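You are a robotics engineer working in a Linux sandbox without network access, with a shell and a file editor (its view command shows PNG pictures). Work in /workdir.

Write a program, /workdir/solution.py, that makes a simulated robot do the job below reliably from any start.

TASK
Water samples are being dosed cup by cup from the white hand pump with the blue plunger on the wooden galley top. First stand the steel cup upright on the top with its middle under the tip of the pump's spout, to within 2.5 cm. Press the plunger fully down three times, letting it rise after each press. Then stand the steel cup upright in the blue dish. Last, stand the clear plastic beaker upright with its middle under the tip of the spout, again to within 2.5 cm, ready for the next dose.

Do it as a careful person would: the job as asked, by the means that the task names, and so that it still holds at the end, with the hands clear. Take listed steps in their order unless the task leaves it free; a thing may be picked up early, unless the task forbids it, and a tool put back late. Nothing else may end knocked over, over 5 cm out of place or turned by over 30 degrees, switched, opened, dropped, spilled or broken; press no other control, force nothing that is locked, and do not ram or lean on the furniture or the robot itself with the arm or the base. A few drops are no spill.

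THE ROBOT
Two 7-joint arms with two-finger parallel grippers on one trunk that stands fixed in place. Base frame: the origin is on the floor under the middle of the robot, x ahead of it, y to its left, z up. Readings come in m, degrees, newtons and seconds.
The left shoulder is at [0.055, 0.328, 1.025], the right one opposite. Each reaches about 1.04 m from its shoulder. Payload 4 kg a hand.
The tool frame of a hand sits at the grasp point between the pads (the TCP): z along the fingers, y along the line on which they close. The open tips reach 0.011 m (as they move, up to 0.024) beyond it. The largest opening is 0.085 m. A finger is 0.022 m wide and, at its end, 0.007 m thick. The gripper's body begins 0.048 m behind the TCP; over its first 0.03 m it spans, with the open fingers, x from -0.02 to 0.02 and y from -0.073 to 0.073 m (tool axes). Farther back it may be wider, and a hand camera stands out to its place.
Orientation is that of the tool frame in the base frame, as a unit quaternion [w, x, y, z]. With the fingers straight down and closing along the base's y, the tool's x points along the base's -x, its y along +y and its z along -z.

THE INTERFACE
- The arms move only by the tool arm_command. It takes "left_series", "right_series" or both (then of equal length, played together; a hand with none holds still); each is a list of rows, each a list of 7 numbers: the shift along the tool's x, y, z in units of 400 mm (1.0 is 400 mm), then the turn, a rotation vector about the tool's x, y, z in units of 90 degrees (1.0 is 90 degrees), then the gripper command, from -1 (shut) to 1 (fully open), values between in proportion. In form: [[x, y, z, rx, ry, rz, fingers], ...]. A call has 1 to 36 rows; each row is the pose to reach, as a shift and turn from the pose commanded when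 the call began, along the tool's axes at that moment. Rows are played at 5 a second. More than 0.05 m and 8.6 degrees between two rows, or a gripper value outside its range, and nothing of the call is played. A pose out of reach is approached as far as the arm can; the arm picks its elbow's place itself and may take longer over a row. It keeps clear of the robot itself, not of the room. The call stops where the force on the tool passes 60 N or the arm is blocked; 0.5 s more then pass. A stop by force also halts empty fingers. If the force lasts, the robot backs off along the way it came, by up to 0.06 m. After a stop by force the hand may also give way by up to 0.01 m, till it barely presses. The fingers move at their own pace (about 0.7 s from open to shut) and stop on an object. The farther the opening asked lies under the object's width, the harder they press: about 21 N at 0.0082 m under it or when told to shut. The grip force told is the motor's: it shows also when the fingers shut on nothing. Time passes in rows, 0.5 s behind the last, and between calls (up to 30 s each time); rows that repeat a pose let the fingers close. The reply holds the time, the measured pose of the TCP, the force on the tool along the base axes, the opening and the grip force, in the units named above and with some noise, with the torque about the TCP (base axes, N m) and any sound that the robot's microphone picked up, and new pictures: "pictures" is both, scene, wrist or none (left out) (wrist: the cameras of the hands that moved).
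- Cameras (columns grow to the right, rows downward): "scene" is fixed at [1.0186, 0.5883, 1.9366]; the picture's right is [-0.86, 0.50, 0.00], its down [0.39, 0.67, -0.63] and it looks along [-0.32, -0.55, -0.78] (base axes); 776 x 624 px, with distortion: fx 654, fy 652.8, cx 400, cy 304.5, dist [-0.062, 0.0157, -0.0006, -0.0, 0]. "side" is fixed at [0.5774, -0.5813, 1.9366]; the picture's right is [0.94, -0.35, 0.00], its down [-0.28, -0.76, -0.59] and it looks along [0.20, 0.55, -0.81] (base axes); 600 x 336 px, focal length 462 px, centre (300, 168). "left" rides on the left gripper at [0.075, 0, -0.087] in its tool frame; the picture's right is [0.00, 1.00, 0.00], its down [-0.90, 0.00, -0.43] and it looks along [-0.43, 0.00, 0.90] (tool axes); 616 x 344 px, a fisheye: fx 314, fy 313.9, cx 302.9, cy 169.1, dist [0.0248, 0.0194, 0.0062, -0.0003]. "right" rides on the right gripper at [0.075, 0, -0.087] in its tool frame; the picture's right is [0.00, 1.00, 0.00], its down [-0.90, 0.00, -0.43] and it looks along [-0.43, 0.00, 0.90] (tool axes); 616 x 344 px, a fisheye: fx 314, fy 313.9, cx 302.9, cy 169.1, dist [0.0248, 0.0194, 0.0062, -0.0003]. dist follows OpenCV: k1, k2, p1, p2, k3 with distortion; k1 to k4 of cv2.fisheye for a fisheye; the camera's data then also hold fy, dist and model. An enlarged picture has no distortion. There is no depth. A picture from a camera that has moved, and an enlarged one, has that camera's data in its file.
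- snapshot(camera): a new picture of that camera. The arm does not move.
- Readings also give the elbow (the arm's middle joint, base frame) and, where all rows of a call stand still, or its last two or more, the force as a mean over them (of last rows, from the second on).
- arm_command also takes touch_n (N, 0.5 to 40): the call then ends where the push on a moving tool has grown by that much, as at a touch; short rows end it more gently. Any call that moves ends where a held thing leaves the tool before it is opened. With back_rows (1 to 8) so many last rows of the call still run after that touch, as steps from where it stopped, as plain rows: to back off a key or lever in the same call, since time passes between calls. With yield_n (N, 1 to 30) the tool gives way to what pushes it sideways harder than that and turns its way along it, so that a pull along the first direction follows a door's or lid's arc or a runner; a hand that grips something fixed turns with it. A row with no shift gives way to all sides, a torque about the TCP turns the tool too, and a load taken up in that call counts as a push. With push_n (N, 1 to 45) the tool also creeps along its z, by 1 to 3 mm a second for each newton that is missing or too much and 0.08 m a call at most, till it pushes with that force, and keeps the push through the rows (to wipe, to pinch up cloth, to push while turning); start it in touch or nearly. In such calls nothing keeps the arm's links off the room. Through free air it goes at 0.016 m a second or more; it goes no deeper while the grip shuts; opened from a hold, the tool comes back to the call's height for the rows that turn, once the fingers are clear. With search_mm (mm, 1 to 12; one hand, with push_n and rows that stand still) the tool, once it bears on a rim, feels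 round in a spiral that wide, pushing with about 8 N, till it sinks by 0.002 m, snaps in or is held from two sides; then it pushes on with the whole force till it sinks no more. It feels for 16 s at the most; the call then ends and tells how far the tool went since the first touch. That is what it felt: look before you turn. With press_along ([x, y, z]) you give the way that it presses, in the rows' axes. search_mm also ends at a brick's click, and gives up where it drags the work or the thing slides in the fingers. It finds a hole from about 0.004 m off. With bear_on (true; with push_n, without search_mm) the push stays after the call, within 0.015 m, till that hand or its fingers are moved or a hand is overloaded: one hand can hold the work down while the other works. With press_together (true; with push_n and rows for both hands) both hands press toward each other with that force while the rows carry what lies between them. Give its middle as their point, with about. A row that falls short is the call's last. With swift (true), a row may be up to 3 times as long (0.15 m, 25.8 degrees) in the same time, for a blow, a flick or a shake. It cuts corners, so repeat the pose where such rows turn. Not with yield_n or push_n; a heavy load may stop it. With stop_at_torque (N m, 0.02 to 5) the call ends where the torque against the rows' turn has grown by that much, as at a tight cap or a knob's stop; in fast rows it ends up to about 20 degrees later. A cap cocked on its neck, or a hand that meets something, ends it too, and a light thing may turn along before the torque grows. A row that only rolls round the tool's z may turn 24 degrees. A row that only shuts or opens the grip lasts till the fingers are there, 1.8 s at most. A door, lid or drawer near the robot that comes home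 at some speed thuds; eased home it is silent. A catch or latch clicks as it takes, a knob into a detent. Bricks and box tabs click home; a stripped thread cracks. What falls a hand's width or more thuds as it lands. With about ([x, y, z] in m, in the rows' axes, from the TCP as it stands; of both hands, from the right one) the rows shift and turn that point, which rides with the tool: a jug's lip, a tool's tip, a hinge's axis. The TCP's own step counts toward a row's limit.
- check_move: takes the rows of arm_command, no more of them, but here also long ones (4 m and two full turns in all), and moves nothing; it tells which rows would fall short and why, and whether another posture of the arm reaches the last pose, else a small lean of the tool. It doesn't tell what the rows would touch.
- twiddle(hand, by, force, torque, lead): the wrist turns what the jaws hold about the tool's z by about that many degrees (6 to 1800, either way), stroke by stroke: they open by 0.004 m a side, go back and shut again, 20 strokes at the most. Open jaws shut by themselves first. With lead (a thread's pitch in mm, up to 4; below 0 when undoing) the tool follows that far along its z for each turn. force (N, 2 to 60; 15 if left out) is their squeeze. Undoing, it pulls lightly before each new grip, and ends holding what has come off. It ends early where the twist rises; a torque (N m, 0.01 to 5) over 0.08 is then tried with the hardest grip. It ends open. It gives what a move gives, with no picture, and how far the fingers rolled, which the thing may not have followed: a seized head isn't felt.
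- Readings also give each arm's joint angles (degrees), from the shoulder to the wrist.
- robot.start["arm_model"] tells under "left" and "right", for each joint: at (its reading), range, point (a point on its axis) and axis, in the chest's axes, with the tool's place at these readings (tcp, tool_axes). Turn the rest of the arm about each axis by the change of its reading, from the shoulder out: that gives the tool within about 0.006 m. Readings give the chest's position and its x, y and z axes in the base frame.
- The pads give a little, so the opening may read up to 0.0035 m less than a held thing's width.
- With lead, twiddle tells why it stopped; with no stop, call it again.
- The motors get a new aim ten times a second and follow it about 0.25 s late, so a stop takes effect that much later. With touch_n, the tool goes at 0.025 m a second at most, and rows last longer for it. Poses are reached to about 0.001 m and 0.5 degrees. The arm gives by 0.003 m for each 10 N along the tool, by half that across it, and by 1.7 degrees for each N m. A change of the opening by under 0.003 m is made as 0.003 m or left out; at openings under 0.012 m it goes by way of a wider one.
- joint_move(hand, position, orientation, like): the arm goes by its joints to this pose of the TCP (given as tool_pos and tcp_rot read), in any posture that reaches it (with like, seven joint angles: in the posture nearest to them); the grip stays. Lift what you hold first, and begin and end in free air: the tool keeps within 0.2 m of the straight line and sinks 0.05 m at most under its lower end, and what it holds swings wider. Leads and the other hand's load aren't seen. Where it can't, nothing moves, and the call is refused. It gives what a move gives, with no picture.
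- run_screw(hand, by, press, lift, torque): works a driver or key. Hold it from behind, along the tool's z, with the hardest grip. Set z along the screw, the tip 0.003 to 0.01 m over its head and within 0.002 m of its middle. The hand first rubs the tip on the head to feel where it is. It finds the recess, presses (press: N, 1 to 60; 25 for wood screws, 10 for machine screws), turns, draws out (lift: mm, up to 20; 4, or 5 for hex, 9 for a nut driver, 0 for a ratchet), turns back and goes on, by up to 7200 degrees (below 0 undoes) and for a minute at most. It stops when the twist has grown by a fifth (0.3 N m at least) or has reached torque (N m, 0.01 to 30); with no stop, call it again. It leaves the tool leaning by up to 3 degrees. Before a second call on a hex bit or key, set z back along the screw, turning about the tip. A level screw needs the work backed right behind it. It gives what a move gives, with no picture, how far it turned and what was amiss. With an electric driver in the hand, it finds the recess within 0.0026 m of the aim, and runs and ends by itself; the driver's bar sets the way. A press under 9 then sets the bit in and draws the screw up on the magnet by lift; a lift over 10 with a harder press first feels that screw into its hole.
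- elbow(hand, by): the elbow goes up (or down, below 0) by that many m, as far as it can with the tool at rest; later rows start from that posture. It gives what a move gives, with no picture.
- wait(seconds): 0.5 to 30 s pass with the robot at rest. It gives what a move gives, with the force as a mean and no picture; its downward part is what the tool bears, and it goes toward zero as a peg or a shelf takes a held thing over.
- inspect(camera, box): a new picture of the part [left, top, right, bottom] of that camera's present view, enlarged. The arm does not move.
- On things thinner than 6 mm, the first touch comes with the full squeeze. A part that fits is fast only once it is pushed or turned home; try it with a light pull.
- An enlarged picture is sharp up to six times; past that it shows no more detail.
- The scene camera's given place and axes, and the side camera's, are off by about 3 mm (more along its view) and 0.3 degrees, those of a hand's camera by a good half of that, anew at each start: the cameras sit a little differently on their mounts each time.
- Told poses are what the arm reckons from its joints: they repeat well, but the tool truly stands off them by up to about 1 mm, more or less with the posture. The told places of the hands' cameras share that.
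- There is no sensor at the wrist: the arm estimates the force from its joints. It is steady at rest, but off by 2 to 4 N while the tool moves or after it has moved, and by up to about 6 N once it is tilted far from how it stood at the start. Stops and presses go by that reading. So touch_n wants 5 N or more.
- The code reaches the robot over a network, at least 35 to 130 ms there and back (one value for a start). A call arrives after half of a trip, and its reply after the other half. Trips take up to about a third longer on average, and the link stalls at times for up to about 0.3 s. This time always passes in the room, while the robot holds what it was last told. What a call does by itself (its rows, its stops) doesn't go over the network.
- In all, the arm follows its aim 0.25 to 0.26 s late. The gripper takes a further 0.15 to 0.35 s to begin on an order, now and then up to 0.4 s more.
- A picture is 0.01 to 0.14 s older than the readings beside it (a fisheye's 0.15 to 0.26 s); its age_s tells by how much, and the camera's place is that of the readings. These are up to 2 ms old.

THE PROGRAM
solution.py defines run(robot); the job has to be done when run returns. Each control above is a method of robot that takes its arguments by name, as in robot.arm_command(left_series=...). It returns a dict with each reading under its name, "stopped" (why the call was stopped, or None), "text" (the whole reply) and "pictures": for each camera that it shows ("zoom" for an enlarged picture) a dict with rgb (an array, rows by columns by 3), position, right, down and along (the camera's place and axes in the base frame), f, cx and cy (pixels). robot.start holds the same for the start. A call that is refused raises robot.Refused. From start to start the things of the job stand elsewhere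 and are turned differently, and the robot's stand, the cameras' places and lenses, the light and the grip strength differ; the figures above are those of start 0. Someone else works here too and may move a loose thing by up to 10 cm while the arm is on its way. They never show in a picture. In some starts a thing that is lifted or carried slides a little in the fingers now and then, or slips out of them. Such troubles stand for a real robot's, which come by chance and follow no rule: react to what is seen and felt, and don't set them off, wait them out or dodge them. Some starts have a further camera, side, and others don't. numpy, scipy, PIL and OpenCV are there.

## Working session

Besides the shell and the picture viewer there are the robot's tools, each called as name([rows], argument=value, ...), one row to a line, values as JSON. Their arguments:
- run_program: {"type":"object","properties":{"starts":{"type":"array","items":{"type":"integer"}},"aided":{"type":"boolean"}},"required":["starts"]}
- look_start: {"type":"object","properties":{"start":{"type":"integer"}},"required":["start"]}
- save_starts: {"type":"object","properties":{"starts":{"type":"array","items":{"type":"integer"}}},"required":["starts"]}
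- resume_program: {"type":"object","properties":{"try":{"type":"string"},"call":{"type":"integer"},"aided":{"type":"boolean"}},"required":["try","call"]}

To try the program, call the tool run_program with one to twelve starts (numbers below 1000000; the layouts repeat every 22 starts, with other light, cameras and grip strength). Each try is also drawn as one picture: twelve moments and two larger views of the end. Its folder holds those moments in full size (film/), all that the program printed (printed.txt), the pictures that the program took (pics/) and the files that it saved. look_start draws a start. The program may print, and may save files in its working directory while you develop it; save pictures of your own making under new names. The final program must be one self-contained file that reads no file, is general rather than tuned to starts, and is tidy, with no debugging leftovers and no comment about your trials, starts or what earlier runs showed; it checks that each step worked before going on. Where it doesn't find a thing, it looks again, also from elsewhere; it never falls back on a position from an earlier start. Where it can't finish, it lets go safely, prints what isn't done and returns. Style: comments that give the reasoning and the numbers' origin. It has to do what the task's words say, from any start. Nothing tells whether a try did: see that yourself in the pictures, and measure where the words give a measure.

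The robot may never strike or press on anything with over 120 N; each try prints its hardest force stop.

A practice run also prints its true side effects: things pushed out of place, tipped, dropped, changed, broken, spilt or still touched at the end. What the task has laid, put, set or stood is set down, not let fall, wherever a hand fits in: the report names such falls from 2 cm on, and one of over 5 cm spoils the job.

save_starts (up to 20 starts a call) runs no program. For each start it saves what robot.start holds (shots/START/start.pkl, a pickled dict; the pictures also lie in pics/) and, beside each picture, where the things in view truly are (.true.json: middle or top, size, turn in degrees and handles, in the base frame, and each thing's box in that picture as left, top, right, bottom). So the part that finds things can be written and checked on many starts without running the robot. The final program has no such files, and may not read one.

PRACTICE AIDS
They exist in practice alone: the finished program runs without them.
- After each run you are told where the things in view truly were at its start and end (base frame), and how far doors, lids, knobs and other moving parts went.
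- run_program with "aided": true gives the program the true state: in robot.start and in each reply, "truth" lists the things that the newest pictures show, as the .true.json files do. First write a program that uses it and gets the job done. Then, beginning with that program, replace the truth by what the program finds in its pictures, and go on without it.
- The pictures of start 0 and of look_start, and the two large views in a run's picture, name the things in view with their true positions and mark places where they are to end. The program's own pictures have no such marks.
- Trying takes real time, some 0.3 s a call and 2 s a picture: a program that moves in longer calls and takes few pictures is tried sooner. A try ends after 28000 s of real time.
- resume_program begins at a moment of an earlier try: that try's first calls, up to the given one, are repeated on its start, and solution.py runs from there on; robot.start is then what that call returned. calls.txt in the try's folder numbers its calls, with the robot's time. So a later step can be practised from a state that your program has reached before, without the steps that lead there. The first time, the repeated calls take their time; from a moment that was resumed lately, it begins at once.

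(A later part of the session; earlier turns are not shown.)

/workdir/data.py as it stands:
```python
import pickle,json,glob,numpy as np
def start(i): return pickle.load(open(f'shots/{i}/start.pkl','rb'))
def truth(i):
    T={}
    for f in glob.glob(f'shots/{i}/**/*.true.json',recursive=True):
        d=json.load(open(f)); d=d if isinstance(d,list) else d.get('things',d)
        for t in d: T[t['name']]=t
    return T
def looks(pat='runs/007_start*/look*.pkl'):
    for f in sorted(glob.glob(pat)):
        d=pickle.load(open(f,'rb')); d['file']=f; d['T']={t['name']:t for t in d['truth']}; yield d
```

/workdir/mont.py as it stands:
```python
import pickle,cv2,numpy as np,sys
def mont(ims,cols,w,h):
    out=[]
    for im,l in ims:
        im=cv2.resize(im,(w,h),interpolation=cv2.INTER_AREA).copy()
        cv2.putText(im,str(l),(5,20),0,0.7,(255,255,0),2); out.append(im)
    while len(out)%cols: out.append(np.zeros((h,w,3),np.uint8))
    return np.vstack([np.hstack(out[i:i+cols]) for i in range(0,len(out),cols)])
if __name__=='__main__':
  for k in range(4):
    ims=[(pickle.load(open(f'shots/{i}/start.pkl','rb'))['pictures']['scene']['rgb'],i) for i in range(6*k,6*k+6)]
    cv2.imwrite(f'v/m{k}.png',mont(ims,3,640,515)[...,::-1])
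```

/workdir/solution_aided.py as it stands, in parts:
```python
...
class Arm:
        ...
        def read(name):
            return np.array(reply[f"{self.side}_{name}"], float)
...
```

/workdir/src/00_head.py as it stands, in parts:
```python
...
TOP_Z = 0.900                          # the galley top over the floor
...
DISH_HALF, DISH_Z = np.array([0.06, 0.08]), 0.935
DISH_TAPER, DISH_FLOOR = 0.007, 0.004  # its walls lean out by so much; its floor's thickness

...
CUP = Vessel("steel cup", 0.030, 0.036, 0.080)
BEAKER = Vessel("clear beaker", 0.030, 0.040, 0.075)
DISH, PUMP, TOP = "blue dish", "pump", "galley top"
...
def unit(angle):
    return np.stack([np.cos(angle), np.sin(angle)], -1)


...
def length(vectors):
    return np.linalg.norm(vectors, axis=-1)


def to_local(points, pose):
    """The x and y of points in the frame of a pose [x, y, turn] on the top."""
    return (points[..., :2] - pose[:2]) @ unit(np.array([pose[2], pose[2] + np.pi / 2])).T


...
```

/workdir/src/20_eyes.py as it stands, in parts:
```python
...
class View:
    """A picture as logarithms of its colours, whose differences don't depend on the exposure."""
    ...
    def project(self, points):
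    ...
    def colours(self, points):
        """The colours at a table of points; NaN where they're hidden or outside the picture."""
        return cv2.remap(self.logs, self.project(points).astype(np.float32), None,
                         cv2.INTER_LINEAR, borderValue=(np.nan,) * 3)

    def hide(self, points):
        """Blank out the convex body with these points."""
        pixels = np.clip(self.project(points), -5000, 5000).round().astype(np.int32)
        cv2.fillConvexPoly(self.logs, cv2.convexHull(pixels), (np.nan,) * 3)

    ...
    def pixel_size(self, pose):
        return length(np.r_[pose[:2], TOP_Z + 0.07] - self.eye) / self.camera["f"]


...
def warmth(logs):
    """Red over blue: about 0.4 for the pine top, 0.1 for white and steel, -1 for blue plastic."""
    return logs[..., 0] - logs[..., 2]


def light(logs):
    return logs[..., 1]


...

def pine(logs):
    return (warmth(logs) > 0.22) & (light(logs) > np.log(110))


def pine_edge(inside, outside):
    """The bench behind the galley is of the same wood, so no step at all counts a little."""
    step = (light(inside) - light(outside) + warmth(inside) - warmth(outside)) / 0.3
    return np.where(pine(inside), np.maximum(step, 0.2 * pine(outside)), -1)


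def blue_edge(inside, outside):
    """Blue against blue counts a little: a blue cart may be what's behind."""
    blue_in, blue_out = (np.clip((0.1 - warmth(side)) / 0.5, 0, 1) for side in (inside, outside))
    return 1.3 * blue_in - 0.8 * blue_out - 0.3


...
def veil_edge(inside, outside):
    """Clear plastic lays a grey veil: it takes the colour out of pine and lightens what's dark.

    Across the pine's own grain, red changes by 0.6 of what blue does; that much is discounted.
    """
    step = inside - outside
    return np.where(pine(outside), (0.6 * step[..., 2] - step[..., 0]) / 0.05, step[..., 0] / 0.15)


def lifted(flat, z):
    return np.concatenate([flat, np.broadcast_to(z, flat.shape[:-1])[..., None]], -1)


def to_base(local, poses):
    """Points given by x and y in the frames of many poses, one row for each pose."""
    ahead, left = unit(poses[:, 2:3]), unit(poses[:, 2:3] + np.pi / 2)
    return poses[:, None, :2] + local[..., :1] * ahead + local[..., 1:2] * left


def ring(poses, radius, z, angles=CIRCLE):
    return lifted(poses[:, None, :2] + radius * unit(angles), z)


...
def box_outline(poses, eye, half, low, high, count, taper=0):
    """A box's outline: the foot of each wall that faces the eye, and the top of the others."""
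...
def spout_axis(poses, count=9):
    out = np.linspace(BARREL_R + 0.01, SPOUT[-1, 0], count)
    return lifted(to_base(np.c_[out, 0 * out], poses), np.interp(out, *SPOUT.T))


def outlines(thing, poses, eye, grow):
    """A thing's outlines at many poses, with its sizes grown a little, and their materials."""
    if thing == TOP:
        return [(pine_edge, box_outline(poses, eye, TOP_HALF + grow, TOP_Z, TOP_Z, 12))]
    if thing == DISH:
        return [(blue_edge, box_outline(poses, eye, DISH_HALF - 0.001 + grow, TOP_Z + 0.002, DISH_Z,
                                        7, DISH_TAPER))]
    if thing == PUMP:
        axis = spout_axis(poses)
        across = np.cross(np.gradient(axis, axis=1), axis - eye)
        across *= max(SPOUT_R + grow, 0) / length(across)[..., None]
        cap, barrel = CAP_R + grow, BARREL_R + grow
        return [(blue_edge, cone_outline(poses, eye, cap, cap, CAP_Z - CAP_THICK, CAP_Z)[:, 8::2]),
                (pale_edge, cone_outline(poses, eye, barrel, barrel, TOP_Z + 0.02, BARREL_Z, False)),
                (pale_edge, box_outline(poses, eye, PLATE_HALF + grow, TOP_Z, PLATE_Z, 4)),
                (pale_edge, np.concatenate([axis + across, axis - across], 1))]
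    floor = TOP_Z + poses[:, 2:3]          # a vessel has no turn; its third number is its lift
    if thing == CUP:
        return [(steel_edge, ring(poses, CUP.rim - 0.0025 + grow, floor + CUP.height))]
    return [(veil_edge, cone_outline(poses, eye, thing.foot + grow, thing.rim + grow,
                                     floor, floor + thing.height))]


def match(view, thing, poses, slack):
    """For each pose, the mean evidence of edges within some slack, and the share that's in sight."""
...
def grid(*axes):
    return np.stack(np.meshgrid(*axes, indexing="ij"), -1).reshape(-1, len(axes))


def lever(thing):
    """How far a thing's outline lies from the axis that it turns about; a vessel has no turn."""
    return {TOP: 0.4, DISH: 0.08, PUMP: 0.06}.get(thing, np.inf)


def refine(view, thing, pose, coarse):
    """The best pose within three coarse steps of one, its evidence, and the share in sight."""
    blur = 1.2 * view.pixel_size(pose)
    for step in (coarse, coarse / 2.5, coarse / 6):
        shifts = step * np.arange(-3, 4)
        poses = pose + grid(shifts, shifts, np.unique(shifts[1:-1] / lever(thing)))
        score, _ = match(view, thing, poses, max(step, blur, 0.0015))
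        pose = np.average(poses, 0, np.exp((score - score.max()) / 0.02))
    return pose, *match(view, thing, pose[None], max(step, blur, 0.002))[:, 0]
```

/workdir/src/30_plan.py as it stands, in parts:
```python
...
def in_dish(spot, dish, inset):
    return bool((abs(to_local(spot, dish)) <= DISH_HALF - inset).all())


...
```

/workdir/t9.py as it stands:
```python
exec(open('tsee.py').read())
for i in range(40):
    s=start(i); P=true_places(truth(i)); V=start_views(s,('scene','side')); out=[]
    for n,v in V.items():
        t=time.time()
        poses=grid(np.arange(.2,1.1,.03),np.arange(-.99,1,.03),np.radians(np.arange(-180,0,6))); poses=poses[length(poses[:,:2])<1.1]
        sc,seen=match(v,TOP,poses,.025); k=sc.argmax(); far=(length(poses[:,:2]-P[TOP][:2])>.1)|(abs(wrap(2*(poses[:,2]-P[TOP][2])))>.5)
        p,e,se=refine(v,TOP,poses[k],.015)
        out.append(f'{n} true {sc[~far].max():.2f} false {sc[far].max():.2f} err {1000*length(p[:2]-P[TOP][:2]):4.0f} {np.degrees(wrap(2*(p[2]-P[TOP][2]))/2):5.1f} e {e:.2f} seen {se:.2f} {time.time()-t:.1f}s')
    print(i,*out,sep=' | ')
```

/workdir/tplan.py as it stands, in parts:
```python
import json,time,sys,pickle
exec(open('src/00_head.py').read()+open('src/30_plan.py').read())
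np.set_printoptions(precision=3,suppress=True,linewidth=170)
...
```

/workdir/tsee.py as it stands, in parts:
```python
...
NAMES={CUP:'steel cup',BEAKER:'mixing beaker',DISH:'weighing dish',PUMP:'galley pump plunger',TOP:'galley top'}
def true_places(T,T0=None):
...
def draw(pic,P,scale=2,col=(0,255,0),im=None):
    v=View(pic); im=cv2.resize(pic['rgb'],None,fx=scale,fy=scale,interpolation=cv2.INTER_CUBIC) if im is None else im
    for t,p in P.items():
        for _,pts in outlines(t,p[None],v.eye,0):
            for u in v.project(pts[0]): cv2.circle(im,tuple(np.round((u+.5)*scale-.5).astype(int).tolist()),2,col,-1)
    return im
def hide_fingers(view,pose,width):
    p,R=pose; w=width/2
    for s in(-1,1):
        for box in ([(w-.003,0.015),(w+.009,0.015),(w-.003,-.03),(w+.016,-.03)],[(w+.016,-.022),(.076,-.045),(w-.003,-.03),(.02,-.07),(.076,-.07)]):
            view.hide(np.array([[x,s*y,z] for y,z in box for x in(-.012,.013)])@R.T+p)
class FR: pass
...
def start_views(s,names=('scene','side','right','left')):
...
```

```bash
cd /workdir && python3 t9.py 2>&1 | awk '{print $1,$5,$7,$9,$10,"|",$19,$21,$23,$24}' | paste - -
```

```text
0 0.65 0.55 7 0.2 | 0.66 0.64 6 0.2	1 0.48 0.52 205 -88.6 | 0.65 0.62 2 0.0
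2 0.75 0.45 3 0.4 | 0.53 0.36 3 0.3	3 0.78 0.53 11 0.3 | 0.63 0.47 8 -0.3
4 0.72 0.45 11 0.3 | 0.73 0.50 3 -0.0	5 0.79 0.43 8 0.4 | 0.68 0.62 3 0.1
6 0.54 0.38 3 -0.1 | 0.82 0.54 1 -0.2	7 0.79 0.54 8 0.1 | 0.88 0.43 13 0.8
8 0.82 0.56 1 -0.5 | 0.65 0.47 3 0.1	9 0.78 0.57 10 0.4 | 0.75 0.49 4 -0.3
10 0.60 0.58 6 0.2 | 0.68 0.49 7 0.3	11 0.83 0.61 10 -0.2 | 0.82 0.52 3 0.1
12 0.59 0.65 228 89.9 | 0.54 0.38 6 0.3	13 0.77 0.56 2 -0.2 | 0.96 0.61 3 0.7
14 0.82 0.53 9 0.2 | 0.63 0.49 5 0.1	15 0.88 0.55 4 -0.1 | 0.55 0.49 1 0.2
16 0.96 0.55 6 0.2 | 0.78 0.55 3 0.0	17 0.30 0.26 29 0.2 | 0.91 0.55 7 -0.2
18 1.00 0.53 5 -0.1 | 0.79 0.60 3 -0.1	19 0.90 0.49 3 0.2 | 0.94 0.59 6 -0.0
20 0.73 0.56 9 -0.3 | 0.76 0.64 6 -0.0	21 0.61 0.49 17 -0.0 | 0.57 0.43 3 1.2
22 0.65 0.46 9 -0.3 | 0.72 0.48 6 -0.1	23 0.78 0.52 14 -0.5 | 0.69 0.61 7 1.1
24 0.60 0.49 5 -0.3 | 0.43 0.38 3 0.4	25 0.87 0.49 3 -0.1 | 0.66 0.47 2 0.0
26 0.83 0.55 4 0.1 | 0.67 0.48 4 0.1	27 0.52 0.42 4 -0.1 | 0.96 0.59 7 0.2
28 0.63 0.46 9 -0.4 | 0.80 0.60 4 -0.1	29 0.88 0.47 9 0.3 | 0.72 0.51 7 -0.1
30 0.90 0.54 8 0.3 | 0.67 0.46 4 -0.1	31 0.71 0.53 15 -0.0 | 0.55 0.50 3 -0.3
32 0.95 0.60 4 0.1 | 0.72 0.53 8 0.3	33 0.76 0.48 10 0.2 | 0.93 0.59 2 0.1
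34 0.75 0.43 5 -0.1 | 0.51 0.49 5 -0.1	35 0.33 0.34 203 -89.9 | 0.96 0.58 5 0.3
36 0.75 0.52 2 0.2 | 0.69 0.49 7 0.2	37 0.82 0.44 5 0.1 | 0.76 0.62 1 -0.2
38 0.89 0.50 9 -0.7 | 1.00 0.78 5 0.1	39 0.84 0.60 7 -0.0 | 0.31 0.29 4 -0.4
```

```bash
cd /workdir && python3 - <<'EOF'
exec(open('tsee.py').read())
from mont import mont; from PIL import Image
ims=[]
for i,c in ((1,'scene'),(12,'scene'),(17,'scene'),(35,'scene'),(24,'scene'),(21,'scene')):
    ims.append((draw(start(i)['pictures'][c],true_places(truth(i))),i))
Image.fromarray(mont(ims,3,660,530)).save('v/a.png')
EOF
```

```text
(no output)
```

View /workdir/v/a.png

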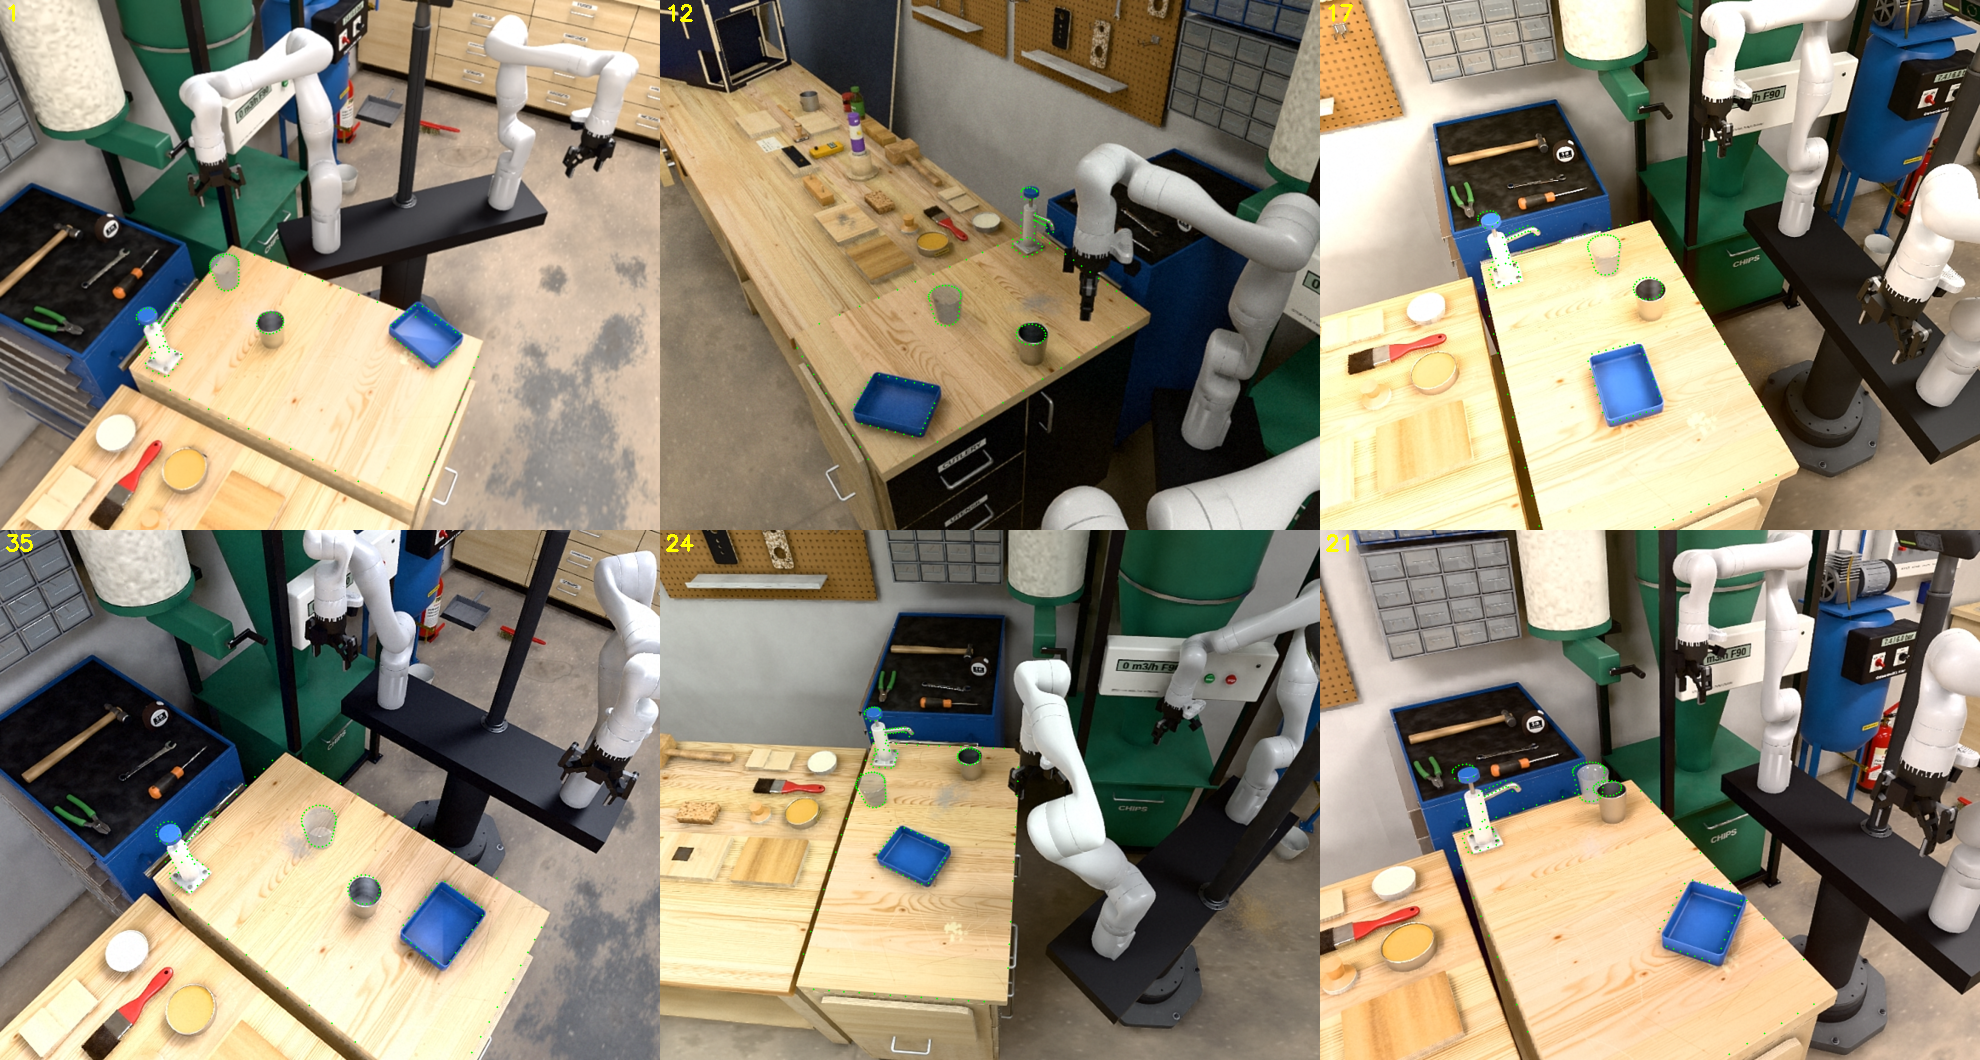

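```bash
cd /workdir && python3 - <<'EOF'
s=open('src/20_eyes.py').read()
a=s.index('def pine(logs)'); b=s.index('def blue_edge')
s=s[:a]+'''def pine_edge(inside, outside):
    step = (light(inside) - light(outside) + warmth(inside) - warmth(outside)) / 0.3
    return np.where(warmth(inside) < 0.15, -0.5, step)


'''+s[b:]
s=s.replace('''    return np.where(pine(outside),''','''    on_pine = (warmth(outside) > 0.1) & (light(outside) > np.log(110))
    return np.where(on_pine,''')
s+='''

CLUTTER = 0.25         # the evidence that grain and stains give to the best of many outlines


def search_poses(thing, places):
    """Everywhere that a thing may be, and the step between these poses."""
    if thing == TOP:
        poses = grid(np.arange(0.2, 1.1, 0.03), np.arange(-1, 1, 0.03), np.radians(range(0, 180, 6)))
        return poses[length(poses[:, :2]) < 1.1], 0.03       # the arms' reach
    top, step = places[TOP], {DISH: 0.015, PUMP: 0.01}.get(thing, 0.007)
    spots = to_base(grid(*(np.arange(0.01 - half, half, step) for half in TOP_HALF)), top[None])[0]
    if thing == DISH:
        return np.vstack([lifted(spots, turn) for turn in np.radians(range(0, 180, 15))]), step
    if thing == PUMP:                                        # its spout points across the top
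        return np.vstack([lifted(spots, top[2] + turn) for turn in (-np.pi / 2, np.pi / 2)]), step
    lift = DISH_FLOOR * in_dish(spots, places[DISH], 0) if DISH in places else 0
    return lifted(spots, lift), step


def peaks(views, thing, poses, step, count):
    """The best few poses that are well apart, by the evidence of all views together."""
    score = sum(match(view, thing, poses, 0.9 * step)[0] for view in views)
    for _ in range(count):
        best = poses[score.argmax()]
        apart = np.hypot(length(poses[:, :2] - best[:2]),
                         min(lever(thing), 0.4) * np.sin(poses[:, 2] - best[2]))
        score[apart < 4 * step] = -np.inf
        yield best


@dataclass
class Sighting:
    """A thing's pose as the nearest good view has it, and all views' evidence over clutter's."""
    pose: np.ndarray
    view: View
    rating: float


def examine(views, thing, pose, step):
    fits = [(*refine(view, thing, pose, max(step / 2, 0.004)), view) for view in views
            if match(view, thing, pose[None], step)[1, 0] > 0.25]
    if not fits:
        return Sighting(pose, None, 0.0)
    rating = sum(score - CLUTTER * seen for _, score, seen, _ in fits)
    pose, _, _, view = max(fits, key=lambda fit: (fit[1] - CLUTTER) / np.sqrt(fit[3].pixel_size(pose)))
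    return Sighting(pose, view, rating)


def body(thing, pose):
    """Convex pieces that together cover a thing, with 0.004 m to spare."""
    poses = pose[None]
    if thing == DISH:
        corners = to_base(grid((-1, 1), (-1, 1)) * (DISH_HALF + 0.004), poses)[0]
        return [np.vstack([lifted(corners, TOP_Z), lifted(corners, DISH_Z)])]

    def cone(foot, rim, low, high):
        return np.vstack([ring(poses, foot + 0.004, low)[0], ring(poses, rim + 0.004, high)[0]])

    if thing != PUMP:
        return [cone(thing.foot, thing.rim, TOP_Z + pose[2], TOP_Z + pose[2] + thing.height)]
    cube = grid(*[(-1, 1)] * 3) * (SPOUT_R + 0.001)
    axis = spout_axis(poses)[0]
    return [cone(BARREL_R, CAP_R, TOP_Z, CAP_Z), cone(1.3 * PLATE_HALF, 0, TOP_Z, PLATE_Z),
            *(np.vstack([a + cube, b + cube]) for a, b in zip(axis, axis[1:]))]
'''
open('src/20_eyes.py','w').write(s)
s=open('src/30_plan.py').read()
s=s.replace("return bool((abs(to_local(spot, dish)) <= DISH_HALF - inset).all())","return (abs(to_local(spot, dish)) <= DISH_HALF - inset).all(-1)")
open('src/30_plan.py','w').write(s)
EOF
cat > t9.py <<'EOF'
exec(open('tsee.py').read())
names=sys.argv[1].split(',')
for i in range(int(sys.argv[2]),int(sys.argv[3])):
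    s=start(i); P=true_places(truth(i)); V=start_views(s,names); views=list(V.values()); out=[]; pl={TOP:P[TOP]}; t0=time.time()
    for t in (TOP,PUMP,DISH,CUP,BEAKER):
        poses,step=search_poses(t,pl); S=[examine(views,t,p,step) for p in peaks(views,t,poses,step,4)]
        err=lambda x:np.hypot(length(x.pose[:2]-P[t][:2]),0 if t in(CUP,BEAKER) else lever(t)*np.sin(x.pose[2]-P[t][2]))
        good=[x for x in S if err(x)<.03]; bad=[x.rating for x in S if err(x)>=.03]
        g=max(good,key=lambda x:x.rating,default=None)
        out.append((f'{g.rating:5.2f} {1000*err(g):2.0f}mm' if g else '  MISSED  ')+f' ({max(bad,default=0):5.2f})'+('!' if not g or g.rating<max(bad,default=0)+.1 else ' '))
        if g: pl[t]=g.pose
        if g and t in(PUMP,CUP):
            for v in views:
                for b in body(t,g.pose): v.hide(b)
        if g and t==CUP and DISH in pl:
            for v in views: v.hide(body(DISH,pl[DISH])[0])
    print('%2d'%i,*out,f'{time.time()-t0:.0f}s',sep=' |',flush=True)
EOF
python3 t9.py scene 0 20 > /tmp/a & python3 t9.py scene 20 40 > /tmp/b; wait; cat /tmp/a /tmp/b
```

```text
 0 | 0.47  7mm ( 0.10)  | 0.51 10mm ( 0.06)  | 0.56  8mm ( 0.13)  | 0.57  8mm ( 0.26)  | 0.42 12mm ( 0.20)  |2s
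 1 | 0.29  3mm ( 0.06)  | 0.46  7mm ( 0.14)  | 0.35  1mm ( 0.16)  | 0.67  6mm ( 0.17)  | 0.75  7mm ( 0.27)  |1s
 2 | 0.39  3mm ( 0.17)  | 0.50  3mm (-0.11)  | 0.29  1mm ( 0.14)  | 0.67  3mm ( 0.13)  | 0.71  4mm ( 0.29)  |1s
 3 | 0.44 11mm ( 0.14)  | 0.36 10mm ( 0.00)  | 0.59 14mm ( 0.16)  | 0.74 10mm ( 0.16)  | 0.61 11mm ( 0.19)  |1s
 4 | 0.24  9mm ( 0.20)! | 0.55  5mm (-0.04)  | 0.41  9mm ( 0.14)  | 0.72  5mm ( 0.15)  | 0.75  6mm ( 0.24)  |1s
 5 | 0.26  9mm ( 0.22)! | 0.47 11mm ( 0.10)  | 0.04  8mm ( 0.03)! | 0.64 11mm ( 0.17)  | 0.68 16mm ( 0.15)  |1s
 6 | 0.37  3mm ( 0.12)  | 0.48  6mm ( 0.14)  | 0.17  4mm ( 0.11)! | 0.75  1mm ( 0.24)  | 0.71  1mm ( 0.15)  |1s
 7 | 0.54  4mm ( 0.21)  | 0.42  8mm ( 0.03)  | 0.16  2mm ( 0.14)! | 0.65  4mm ( 0.19)  | 0.75  5mm ( 0.18)  |1s
 8 | 0.66  3mm ( 0.18)  | 0.56  3mm (-0.12)  | 0.29  2mm ( 0.13)  | 0.75  2mm ( 0.24)  | 0.75  1mm ( 0.17)  |1s
 9 | 0.50 12mm ( 0.19)  | 0.32  7mm ( 0.13)  | 0.38 13mm ( 0.14)  | 0.74 11mm ( 0.16)  | 0.75 10mm ( 0.20)  |1s
10 | 0.50 11mm ( 0.15)  | 0.36  9mm (-0.07)  | 0.17 14mm ( 0.13)! | 0.75  8mm ( 0.23)  | 0.75  8mm ( 0.06)  |2s
11 | 0.59 13mm ( 0.19)  | 0.50  9mm (-0.03)  | 0.42 14mm (-0.04)  | 0.75 12mm ( 0.24)  | 0.51 10mm ( 0.23)  |1s
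12 | 0.33  7mm ( 0.18)  | 0.32 15mm (-0.03)  | 0.12  6mm ( 0.12)! | 0.75  8mm (-0.01)  | 0.75  9mm ( 0.22)  |1s
13 | 0.57  3mm ( 0.26)  | 0.47  1mm ( 0.08)  | 0.06  4mm ( 0.16)! | 0.75  1mm ( 0.17)  | 0.75  1mm ( 0.10)  |1s
14 | 0.49 10mm ( 0.24)  | 0.42  7mm (-0.02)  | 0.35  9mm ( 0.18)  | 0.75 10mm ( 0.16)  | 0.75  9mm ( 0.25)  |1s
15 | 0.33  1mm ( 0.26)! | 0.21  5mm (-0.05)  | 0.31  7mm ( 0.04)  | 0.75  5mm ( 0.20)  | 0.68  4mm ( 0.17)  |1s
16 | 0.69  5mm ( 0.34)  | 0.46  5mm ( 0.01)  | 0.39  4mm ( 0.12)  | 0.75  7mm ( 0.23)  | 0.75  4mm ( 0.11)  |1s
17 | 0.28 13mm ( 0.04)  | 0.59  8mm ( 0.10)  | 0.57  7mm ( 0.13)  | 0.74  7mm ( 0.16)  | 0.57  7mm ( 0.22)  |1s
18 | 0.61  5mm ( 0.24)  | 0.26  5mm ( 0.01)  | 0.64  5mm (-0.20)  | 0.75  5mm ( 0.12)  | 0.70  7mm ( 0.23)  |1s
19 | 0.40  3mm ( 0.19)  | 0.40  3mm ( 0.11)  | 0.10  3mm ( 0.14)! | 0.74  2mm ( 0.25)  | 0.75  3mm ( 0.11)  |1s
20 | 0.26 11mm ( 0.21)! | 0.55 20mm ( 0.27)  | 0.02  7mm ( 0.16)! | 0.75 14mm ( 0.17)  | 0.71 15mm ( 0.16)  |2s
21 | 0.44 17mm ( 0.07)  | 0.63 13mm ( 0.11)  | 0.31 10mm ( 0.17)  | 0.50 13mm ( 0.23)  | 0.60 15mm ( 0.09)  |1s
22 | 0.34 10mm ( 0.16)  | 0.52 16mm (-0.02)  | 0.21  8mm (-0.10)  | 0.74 10mm ( 0.31)  | 0.53  6mm ( 0.20)  |1s
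23 | 0.41 14mm ( 0.06)  | 0.37 12mm ( 0.01)  | 0.36 14mm (-0.04)  | 0.74 13mm ( 0.20)  | 0.61 12mm ( 0.29)  |1s
24 | 0.47  7mm ( 0.14)  | 0.48  7mm ( 0.04)  | 0.30  5mm (-0.04)  | 0.75  4mm ( 0.05)  | 0.75  6mm ( 0.18)  |1s
25 | 0.71  6mm ( 0.02)  | 0.39  5mm (-0.08)  | 0.63  6mm ( 0.16)  | 0.75  3mm ( 0.25)  | 0.75  5mm ( 0.11)  |1s
26 | 0.67  4mm ( 0.21)  | 0.46  3mm ( 0.01)  | 0.37  4mm ( 0.10)  | 0.73  4mm ( 0.24)  | 0.75  1mm ( 0.06)  |1s
27 | 0.34  3mm ( 0.07)  | 0.50  5mm ( 0.09)  | 0.23  3mm ( 0.14)! | 0.75  1mm ( 0.13)  | 0.75  3mm ( 0.29)  |1s
28 | 0.42  9mm ( 0.10)  | 0.39  3mm ( 0.07)  | 0.33  5mm ( 0.19)  | 0.75  5mm ( 0.22)  | 0.72  4mm ( 0.03)  |1s
29 | 0.39  9mm ( 0.10)  | 0.55  7mm (-0.09)  | 0.28  8mm (-0.04)  | 0.75  7mm ( 0.24)  | 0.61  8mm ( 0.21)  |1s
30 | 0.71  7mm ( 0.27)  | 0.59  8mm (-0.04)  | 0.18  4mm ( 0.15)! | 0.75  6mm ( 0.05)  | 0.74  7mm ( 0.17)  |2s
31 | 0.43 16mm ( 0.06)  | 0.43 13mm (-0.05)  | 0.51 17mm ( 0.03)  | 0.75 18mm ( 0.15)  | 0.75 11mm ( 0.15)  |1s
32 | 0.57  5mm ( 0.22)  | 0.41  4mm (-0.01)  | 0.52  4mm ( 0.12)  | 0.74  3mm ( 0.11)  | 0.73  2mm ( 0.28)  |1s
33 | 0.51 10mm ( 0.19)  | 0.42 10mm ( 0.02)  | 0.23  7mm ( 0.16)! | 0.73 10mm ( 0.18)  | 0.75 11mm ( 0.16)  |1s
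34 | 0.54  5mm ( 0.11)  | 0.49  2mm ( 0.03)  | 0.42  7mm ( 0.12)  | 0.62  4mm ( 0.31)  | 0.75  3mm ( 0.21)  |1s
35 | 0.34 12mm ( 0.16)  | 0.40  6mm ( 0.07)  | 0.41  8mm ( 0.16)  | 0.58  5mm ( 0.17)  | 0.75  5mm ( 0.17)  |1s
36 | 0.55  2mm ( 0.22)  | 0.50  1mm ( 0.04)  | 0.31  3mm ( 0.14)  | 0.73  2mm ( 0.19)  | 0.75  1mm ( 0.15)  |1s
37 | 0.56  6mm ( 0.16)  | 0.45  8mm ( 0.04)  | 0.24  4mm ( 0.09)  | 0.72  9mm ( 0.20)  | 0.75 13mm ( 0.26)  |1s
38 | 0.39 10mm ( 0.23)  | 0.46 11mm ( 0.02)  | 0.36  4mm ( 0.11)  | 0.36  7mm ( 0.18)  | 0.75  9mm ( 0.11)  |1s
39 | 0.67 10mm ( 0.15)  | 0.51  6mm (-0.02)  | 0.69 11mm ( 0.07)  | 0.75  8mm ( 0.27)  | 0.75  7mm ( 0.14)  |1s
```

```bash
cd /workdir && cat > t8.py <<'EOF'
exec(open('tsee.py').read())
import warnings; warnings.simplefilter('ignore')
def edge(v,fn,f,sl):
    a,b=v.colours(f(-sl)),v.colours(f(sl)); return np.nansum(np.clip(fn(a,b),-1,1)+0*(a+b)[...,0])
W=[];S=[]
for d in looks():
    if d['held'] or d['width']<.08 or d['stance'][2]<1.1: continue
    i=int(d['file'].split('start')[1].split('/')[0]); v=View(d['pics'][d['side']]); hide_fingers(v,d['pose'],d['width'])
    P=true_places(d['T'],truth(i))
    if DISH in P: W.append((v,P[DISH]))
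for i in range(40):
    v=View(start(i)['pictures']['scene']); S.append((v,refine(v,DISH,true_places(truth(i))[DISH],.007)[0]))
for D,sl in((W,.0015),(S,.0025)):
  print('half\\taper',np.arange(0,.013,.002))
  for x in np.arange(-.006,.002,.001):
    print(round(x,3),np.array([sum(edge(v,blue_edge,lambda g:box_outline(p[None],v.eye,DISH_HALF+x+g,.902,DISH_Z,7,t),sl) for v,p in D)/len(D)/28 for t in np.arange(0,.013,.002)]))
v,p=S[5]; im=draw(start(5)['pictures']['scene'],{DISH:p},8); u=v.project(np.r_[p[:2],.92]).astype(int)*8
from PIL import Image; Image.fromarray(im[u[1]-480:u[1]+480,u[0]-480:u[0]+480]).save('v/a.png')
EOF
python3 t8.py
```

```text
half\taper [0.    0.002 0.004 0.006 0.008 0.01  0.012]
-0.006 [0.125 0.119 0.114 0.107 0.103 0.101 0.099]
-0.005 [0.14  0.131 0.127 0.12  0.116 0.112 0.11 ]
-0.004 [0.156 0.151 0.145 0.14  0.135 0.131 0.129]
-0.003 [0.166 0.18  0.172 0.17  0.164 0.16  0.157]
-0.002 [0.159 0.199 0.196 0.192 0.19  0.185 0.182]
-0.001 [0.12  0.184 0.201 0.197 0.197 0.194 0.191]
0.0 [0.063 0.133 0.177 0.177 0.176 0.177 0.175]
0.001 [0.001 0.053 0.117 0.135 0.129 0.133 0.133]
half\taper [0.    0.002 0.004 0.006 0.008 0.01  0.012]
-0.006 [0.455 0.337 0.231 0.206 0.203 0.202 0.201]
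-0.005 [0.472 0.409 0.274 0.215 0.206 0.204 0.203]
-0.004 [0.44  0.464 0.347 0.241 0.217 0.214 0.213]
-0.003 [0.392 0.522 0.463 0.329 0.271 0.263 0.262]
-0.002 [0.38  0.586 0.623 0.511 0.407 0.385 0.384]
-0.001 [0.405 0.618 0.766 0.717 0.591 0.536 0.531]
0.0 [0.408 0.581 0.799 0.847 0.747 0.65  0.631]
0.001 [0.381 0.504 0.72  0.877 0.842 0.727 0.677]
```

View /workdir/v/a.png

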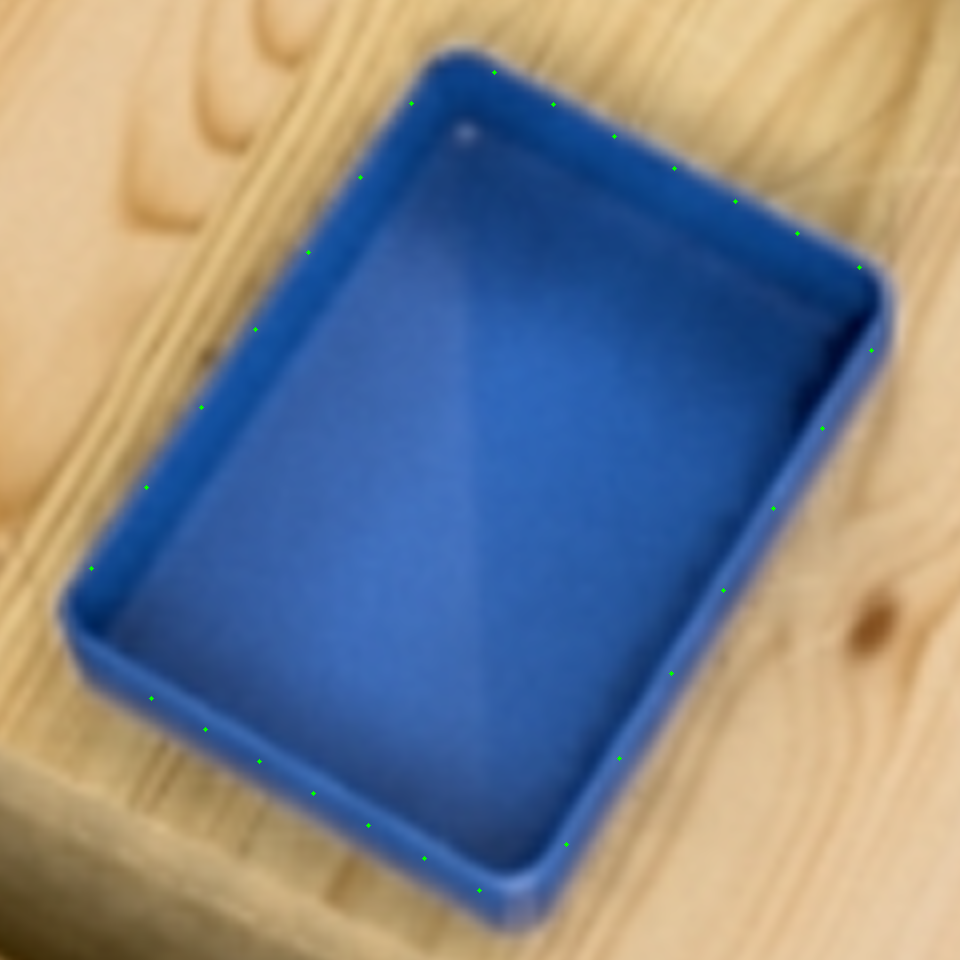

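```bash
cd /workdir && python3 - <<'EOF'
s=open('src/00_head.py').read()
s=s.replace("DISH_TAPER, DISH_FLOOR = 0.007, 0.004  #","DISH_TAPER, DISH_FLOOR = 0.005, 0.004  #")
open('src/00_head.py','w').write(s)
s=open('src/20_eyes.py').read()
s=s.replace("DISH_HALF - 0.001 + grow","DISH_HALF + grow")
a=s.index('def refine('); b=s.index('CLUTTER =')
s=s[:a]+'''def refine(view, thing, pose, coarse, held=False):
    """The best pose within three coarse steps of one, its evidence, and the share in sight."""
    blur = view.pixel_size(pose)
    for step in (coarse, coarse / 2.5, coarse / 6):
        shifts = step * np.arange(-3, 4)
        poses = pose + grid(shifts, shifts, shifts if held else np.unique(shifts / lever(thing)))
        score, _ = match(view, thing, poses, max(step, 1.2 * blur, 0.001))
        pose = np.average(poses, 0, np.exp((score - score.max()) / 0.02))
    return pose, *match(view, thing, pose[None], max(step, 1.6 * blur, 0.002))[:, 0]


def finger_offset(view, arm):
    """How far to the tool's +y the open fingers seem to be, if both stand against a light ground.

    The camera sits up to 0.003 m off its told place, as much as the beaker has to spare.
    """
    position, axes = arm.pose
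    across = arm.width / 2 + np.arange(-0.008, 0.008, 0.0002)
    edges = []
    for side in (-1, 1):
        pad = grid([-0.011], side * across, np.linspace(-0.015, 0.003, 8))    # its lower edge
        shade = light(view.colours((position + pad @ axes.T).reshape(len(across), -1, 3))).mean(1)
        fall = np.exp(shade[:-4]) - np.exp(shade[4:])
        if not fall.max() > 40:
            return None
        edges.append(side * across[fall.argmax() + 2])
    return np.mean(edges)


'''+s[b:]
open('src/20_eyes.py','w').write(s)
EOF
cat > t10.py <<'EOF'
exec(open('tsee.py').read())
import collections
R=collections.defaultdict(list); cal=collections.defaultdict(list)
V={'steel cup':CUP,'clear beaker':BEAKER}
L=list(looks())
for d in L:
    i=int(d['file'].split('start')[1].split('/')[0]); d['i']=i
    if d['width']>.083 and d['stance'][2]>.98:
        a=FR(); a.pose=d['pose']; a.width=d['width']; o=finger_offset(View(d['pics'][d['side']]),a)
        cal[i].append(np.nan if o is None else o)
for i in cal: c=1000*np.array(cal[i]); print(i,'valid',np.isfinite(c).sum(),len(c),'median %.1f min %.1f max %.1f'%(np.nanmedian(c),np.nanmin(c),np.nanmax(c)))
for d in L:
    i=d['i']
    if d['held'] or d['width']<.083 or d['stance'][2]<.98 or len(d['needed'])!=1: continue
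    t=V[d['needed'][0]]; P=true_places(d['T'],truth(i))
    if t not in P or d['T'][NAMES[t]]['tilt']>3: continue
    v=View(d['pics'][d['side']]); v.eye=v.eye-np.nanmedian(cal[i])*d['pose'][1][:,1]; hide_fingers(v,d['pose'],d['width'])
    for b in body(PUMP,P[PUMP]): v.hide(b)
    p,e,seen=refine(v,t,P[t]+[.004,-.005,0],.004); err=to_local(p,np.r_[P[t][:2],d['stance'][3]])*1000
    R[t.name,d['stance'][2]>1.1].append([*err,err[1]+1000*np.nanmedian(cal[i]),e/seen,seen])
for k,r in R.items():
    r=np.array(r); print(k,len(r),'ahead, left, left(uncal), quality, seen\n mean',r.mean(0),'\n std',r.std(0),'\n min',r.min(0),'\n max',r.max(0))
for d in L:
    if not d['held'] or d['i'] not in(4,7,10,2,6): continue
    t=V[d['held']]; i=d['i']; T=d['T'][NAMES[t]]
    v=View(d['pics'][d['side']]); v.eye=v.eye-np.nanmedian(cal[i])*d['pose'][1][:,1]
    exp=np.r_[d['pose'][0][:2]+GRIP_SHORT*unit(d['stance'][3]),d['pose'][0][2]-TOP_Z-GRIP_HEIGHT]
    p,e,seen=refine(v,t,exp,.004,True); fr=np.r_[exp[:2],d['stance'][3]]
    print(d['file'][9:-4],t.name[:5],'fit',np.r_[to_local(p,fr),p[2]-exp[2]].round(4)*1000,'e %.2f seen %.2f'%(e,seen),'true',np.r_[to_local(np.array(T['centre']),fr),T['centre'][2]-t.height/2-TOP_Z-exp[2]].round(3)*1000,T['tilt'])
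EOF
python3 t10.py
```

```text
0 valid 5 14 median -0.3 min -0.7 max 0.0
1 valid 8 12 median 0.8 min -1.7 max 1.2
10 valid 7 12 median -1.2 min -1.4 max -1.1
11 valid 7 12 median -0.3 min -3.4 max 0.2
12 valid 4 12 median -0.6 min -0.8 max -0.4
2 valid 14 16 median 0.4 min -3.1 max 0.9
3 valid 4 12 median 0.2 min -0.4 max 0.5
4 valid 10 18 median -0.5 min -0.8 max 0.0
5 valid 5 15 median 0.2 min 0.1 max 0.6
6 valid 10 18 median 0.2 min -1.7 max 0.4
7 valid 5 20 median -2.8 min -3.1 max -2.5
9 valid 10 12 median 0.2 min -0.3 max 0.4
('steel cup', np.True_) 52 ahead, left, left(uncal), quality, seen
 mean [ 1.277 -0.114 -0.606  0.799  0.807] 
 std [3.646 3.254 3.323 0.141 0.188] 
 min [ -3.25  -16.763 -16.563   0.254   0.417] 
 max [18.924  3.217  2.617  0.956  1.   ]
('steel cup', np.False_) 52 ahead, left, left(uncal), quality, seen
 mean [ 0.22  -0.661 -1.153  0.733  0.8  ] 
 std [2.641 2.21  2.489 0.188 0.189] 
 min [ -6.026 -10.476 -10.926  -0.08    0.458] 
 max [9.326 1.672 1.808 0.961 1.   ]
('clear beaker', np.True_) 28 ahead, left, left(uncal), quality, seen
 mean [1.498 0.519 0.313 0.941 0.892] 
 std [1.548 1.074 1.446 0.066 0.126] 
 min [-1.313 -1.166 -3.093  0.679  0.694] 
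 max [4.331 3.24  2.64  1.    1.   ]
('clear beaker', np.False_) 28 ahead, left, left(uncal), quality, seen
 mean [ 1.364 -0.288 -0.493  0.892  0.897] 
 std [3.295 1.324 1.702 0.1   0.124] 
 min [-3.837 -4.86  -5.16   0.496  0.639] 
 max [13.941  1.82   2.084  1.     1.   ]
start10/look003 steel fit [ 1.6  1.2 -9.2] e 0.54 seen 1.00 true [-4.  0. -6.] 7
start10/look004 steel fit [  4.1   2.6 -12.1] e 0.53 seen 1.00 true [-4.  0. -6.] 7
start10/look005 steel fit [-1.3 -4.2  3.1] e 0.47 seen 0.92 true [-3.  0. -6.] 7
start10/look021 steel fit [ 0.1 -0.3  0.3] e 0.33 seen 1.00 true [-1. -1. -1.] 0
start10/look022 steel fit [-1.1  0.2  1.2] e 0.45 seen 0.96 true [-1. -1. -0.] 0
start10/look023 steel fit [-1.2  0.2  1.2] e 0.50 seen 0.96 true [-1. -0. -0.] 0
start10/look029 clear fit [ 14.8   1.7 -16.3] e 0.37 seen 1.00 true [-2. -1.  0.] 3
start10/look030 clear fit [13.6 -0.2  1.5] e 0.52 seen 1.00 true [-2. -1.  0.] 3
start10/look031 clear fit [10.1 -0.5 11.6] e 0.32 seen 1.00 true [-2. -0. -0.] 3
start2/look003 steel fit [ 1.4 -0.3 -2.1] e 0.75 seen 1.00 true [ 0.  0. -1.] 0
start2/look004 steel fit [-7.4 -0.7  6.8] e 0.58 seen 0.83 true [-0.  0.  0.] 0
start2/look005 steel fit [-8.1 -1.   6.8] e 0.62 seen 0.83 true [-0.  0. -1.] 0
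start2/look021 steel fit [ 2.9 -0.  -0.2] e 0.67 seen 1.00 true [1. 1. 1.] 0
start2/look022 steel fit [ 3.2 -0.1 -0.1] e 0.68 seen 1.00 true [1. 1. 1.] 0
start2/look023 steel fit [ 3.3  0.1 -0.1] e 0.71 seen 1.00 true [1. 1. 1.] 0
start2/look029 clear fit [16.3 -1.6 -7.3] e 0.62 seen 1.00 true [ 11.   2. -16.] 6
start2/look030 clear fit [  6.  -11.6   4.8] e 0.73 seen 1.00 true [ 11.   2. -17.] 5
start2/look031 clear fit [ 9.4 -4.8 -5.2] e 0.77 seen 1.00 true [ 13.   2. -16.] 4
start2/look037 clear fit [ 3.4 -9.1 -6.6] e 0.64 seen 0.81 true [-0.  1. -0.] 0
start2/look038 clear fit [ 2.5  0.2 -1.9] e 0.75 seen 0.75 true [-0.  1. -0.] 0
start2/look039 clear fit [ 2.5  0.6 -1.4] e 0.65 seen 0.72 true [ 0.  1. -0.] 0
start4/look003 steel fit [ 2.3  0.1 -2. ] e 0.55 seen 1.00 true [ 1. -0. -0.] 0
start4/look004 steel fit [-7.8  0.1 -2.7] e 0.36 seen 0.79 true [-4. -0. -2.] 12
start4/look005 steel fit [-8.1  0.4 -2.7] e 0.40 seen 0.79 true [-4.  0. -1.] 12
start4/look021 steel fit [ 0.8  0.2 -2.8] e 0.52 seen 1.00 true [-1. -0. -0.] 0
start4/look022 steel fit [ 0.7 -0.3 -2.3] e 0.71 seen 1.00 true [-1. -0. -0.] 0
start4/look023 steel fit [ 0.5 -0.5 -2.5] e 0.70 seen 1.00 true [-1. -0. -1.] 0
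start4/look037 clear fit [ 5.  -1.  -9.8] e 0.70 seen 0.83 true [-1. -0. -2.] 84
start4/look038 clear fit [ 5.  -0.4 -8.5] e 0.75 seen 0.83 true [-1.  0. -1.] 84
start4/look039 clear fit [ 5.6 12.2  1.4] e 0.64 seen 0.97 true [-0.  1. -2.] 84
start6/look003 clear fit [ 1.4 -0.7 -2.9] e 0.61 seen 0.67 true [ 1. -1. -1.] 0
start6/look004 clear fit [ 1.4 -0.7 -2.4] e 0.66 seen 0.67 true [ 0. -1. -0.] 0
start6/look005 clear fit [ 1.5 -0.1 -2.3] e 0.66 seen 0.67 true [ 1. -1. -0.] 0
start6/look011 steel fit [ 0.9  0.1 -2.3] e 0.71 seen 1.00 true [ 0.  0. -0.] 0
start6/look012 steel fit [ 1.2 -0.5 -1.4] e 0.66 seen 1.00 true [ 1. -0.  0.] 0
start6/look013 steel fit [ 0.9  0.2 -1.3] e 0.56 seen 1.00 true [ 0.  0. -0.] 0
start6/look029 steel fit [ 0.3  0.2 -1.3] e 0.64 seen 1.00 true [-1. -0.  1.] 0
start6/look030 steel fit [-0.5  0.6 -0.9] e 0.68 seen 1.00 true [-1. -0.  1.] 0
start6/look031 steel fit [-0.6  0.4 -1.1] e 0.68 seen 1.00 true [-1. -0.  1.] 0
start6/look039 clear fit [ 1.2 -0.6 -3.7] e 0.67 seen 0.67 true [ 0. -0. -1.] 0
start6/look040 clear fit [ 1.8 -0.3 -3.3] e 0.67 seen 0.67 true [ 0. -0. -1.] 0
start6/look041 clear fit [1.3 1.5 1.8] e 0.49 seen 0.67 true [ 0. -0. -1.] 0
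start7/look003 steel fit [-0.1  0.4 -7.6] e 0.64 seen 0.96 true [ 0. -0. -7.] 2
start7/look004 steel fit [-11.2   1.1   0.3] e 0.53 seen 0.75 true [-2.  1. -0.] 17
start7/look005 steel fit [-10.1  -0.   -0.8] e 0.35 seen 0.75 true [-1.  1. -0.] 18
start7/look011 steel fit [-1.8  0.2 -0.5] e 0.67 seen 0.92 true [-1.  1.  0.] 0
start7/look012 steel fit [-1.7  0.4 -0.1] e 0.64 seen 0.92 true [-1.  1. -0.] 0
start7/look013 steel fit [-9.8  0.4 -0.9] e 0.34 seen 0.75 true [-1.  2. -1.] 17
start7/look019 steel fit [ 0.2 -0.1 -0.2] e 0.57 seen 1.00 true [ 1.  2. -0.] 0
start7/look020 steel fit [ 0.4  0.  -0.1] e 0.59 seen 1.00 true [ 1.  1. -0.] 0
start7/look021 steel fit [-2.9 -4.9 12.5] e 0.70 seen 0.92 true [2. 1. 3.] 2
start7/look037 steel fit [1.5 0.3 0.2] e 0.66 seen 1.00 true [1. 1. 1.] 2
start7/look038 steel fit [1.4 0.5 1.3] e 0.69 seen 1.00 true [1. 1. 2.] 2
start7/look039 steel fit [1.5 0.5 1.1] e 0.69 seen 1.00 true [2. 1. 1.] 2
start7/look045 clear fit [0.8 0.1 0.2] e 0.56 seen 0.61 true [2. 1. 1.] 0
start7/look046 clear fit [ 1.1 -0.   0.6] e 0.61 seen 0.61 true [2. 1. 1.] 0
start7/look047 clear fit [  5.6 -12.1   8.7] e 0.62 seen 1.00 true [1. 1. 1.] 0
```

```bash
cd /workdir && cat > t11.py <<'EOF'
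exec(open('tsee.py').read())
from mont import mont; from PIL import Image
V={'steel cup':CUP,'clear beaker':BEAKER}; ims=[]
for d in looks():
    i=int(d['file'].split('start')[1].split('/')[0])
    if d['held'] or d['width']<.083 or d['stance'][2]<.98 or len(d['needed'])!=1: continue
    t=V[d['needed'][0]]; P=true_places(d['T'],truth(i))
    if t not in P or d['T'][NAMES[t]]['tilt']>3: continue
    v=View(d['pics'][d['side']]); hide_fingers(v,d['pose'],d['width'])
    for b in body(PUMP,P[PUMP])[(2 if t==CUP else 0):]: v.hide(b)
    p,e,seen=refine(v,t,P[t]+[.004,-.005,0],.004); err=length((p-P[t])[:2])*1000
    if err>5.5 or e/seen<.5:
        im=draw(d['pics'][d['side']],{t:P[t]},1); im=draw(d['pics'][d['side']],{t:p},1,(255,0,0),im); ims.append((im,f"{d['file'][14:-4]} {err:.0f}mm {e:.2f}/{seen:.2f}"))
print(len(ims))
if ims: Image.fromarray(mont(ims[:15],3,616,344)).save('v/a.png')
EOF
python3 t11.py
```

```text
8
```

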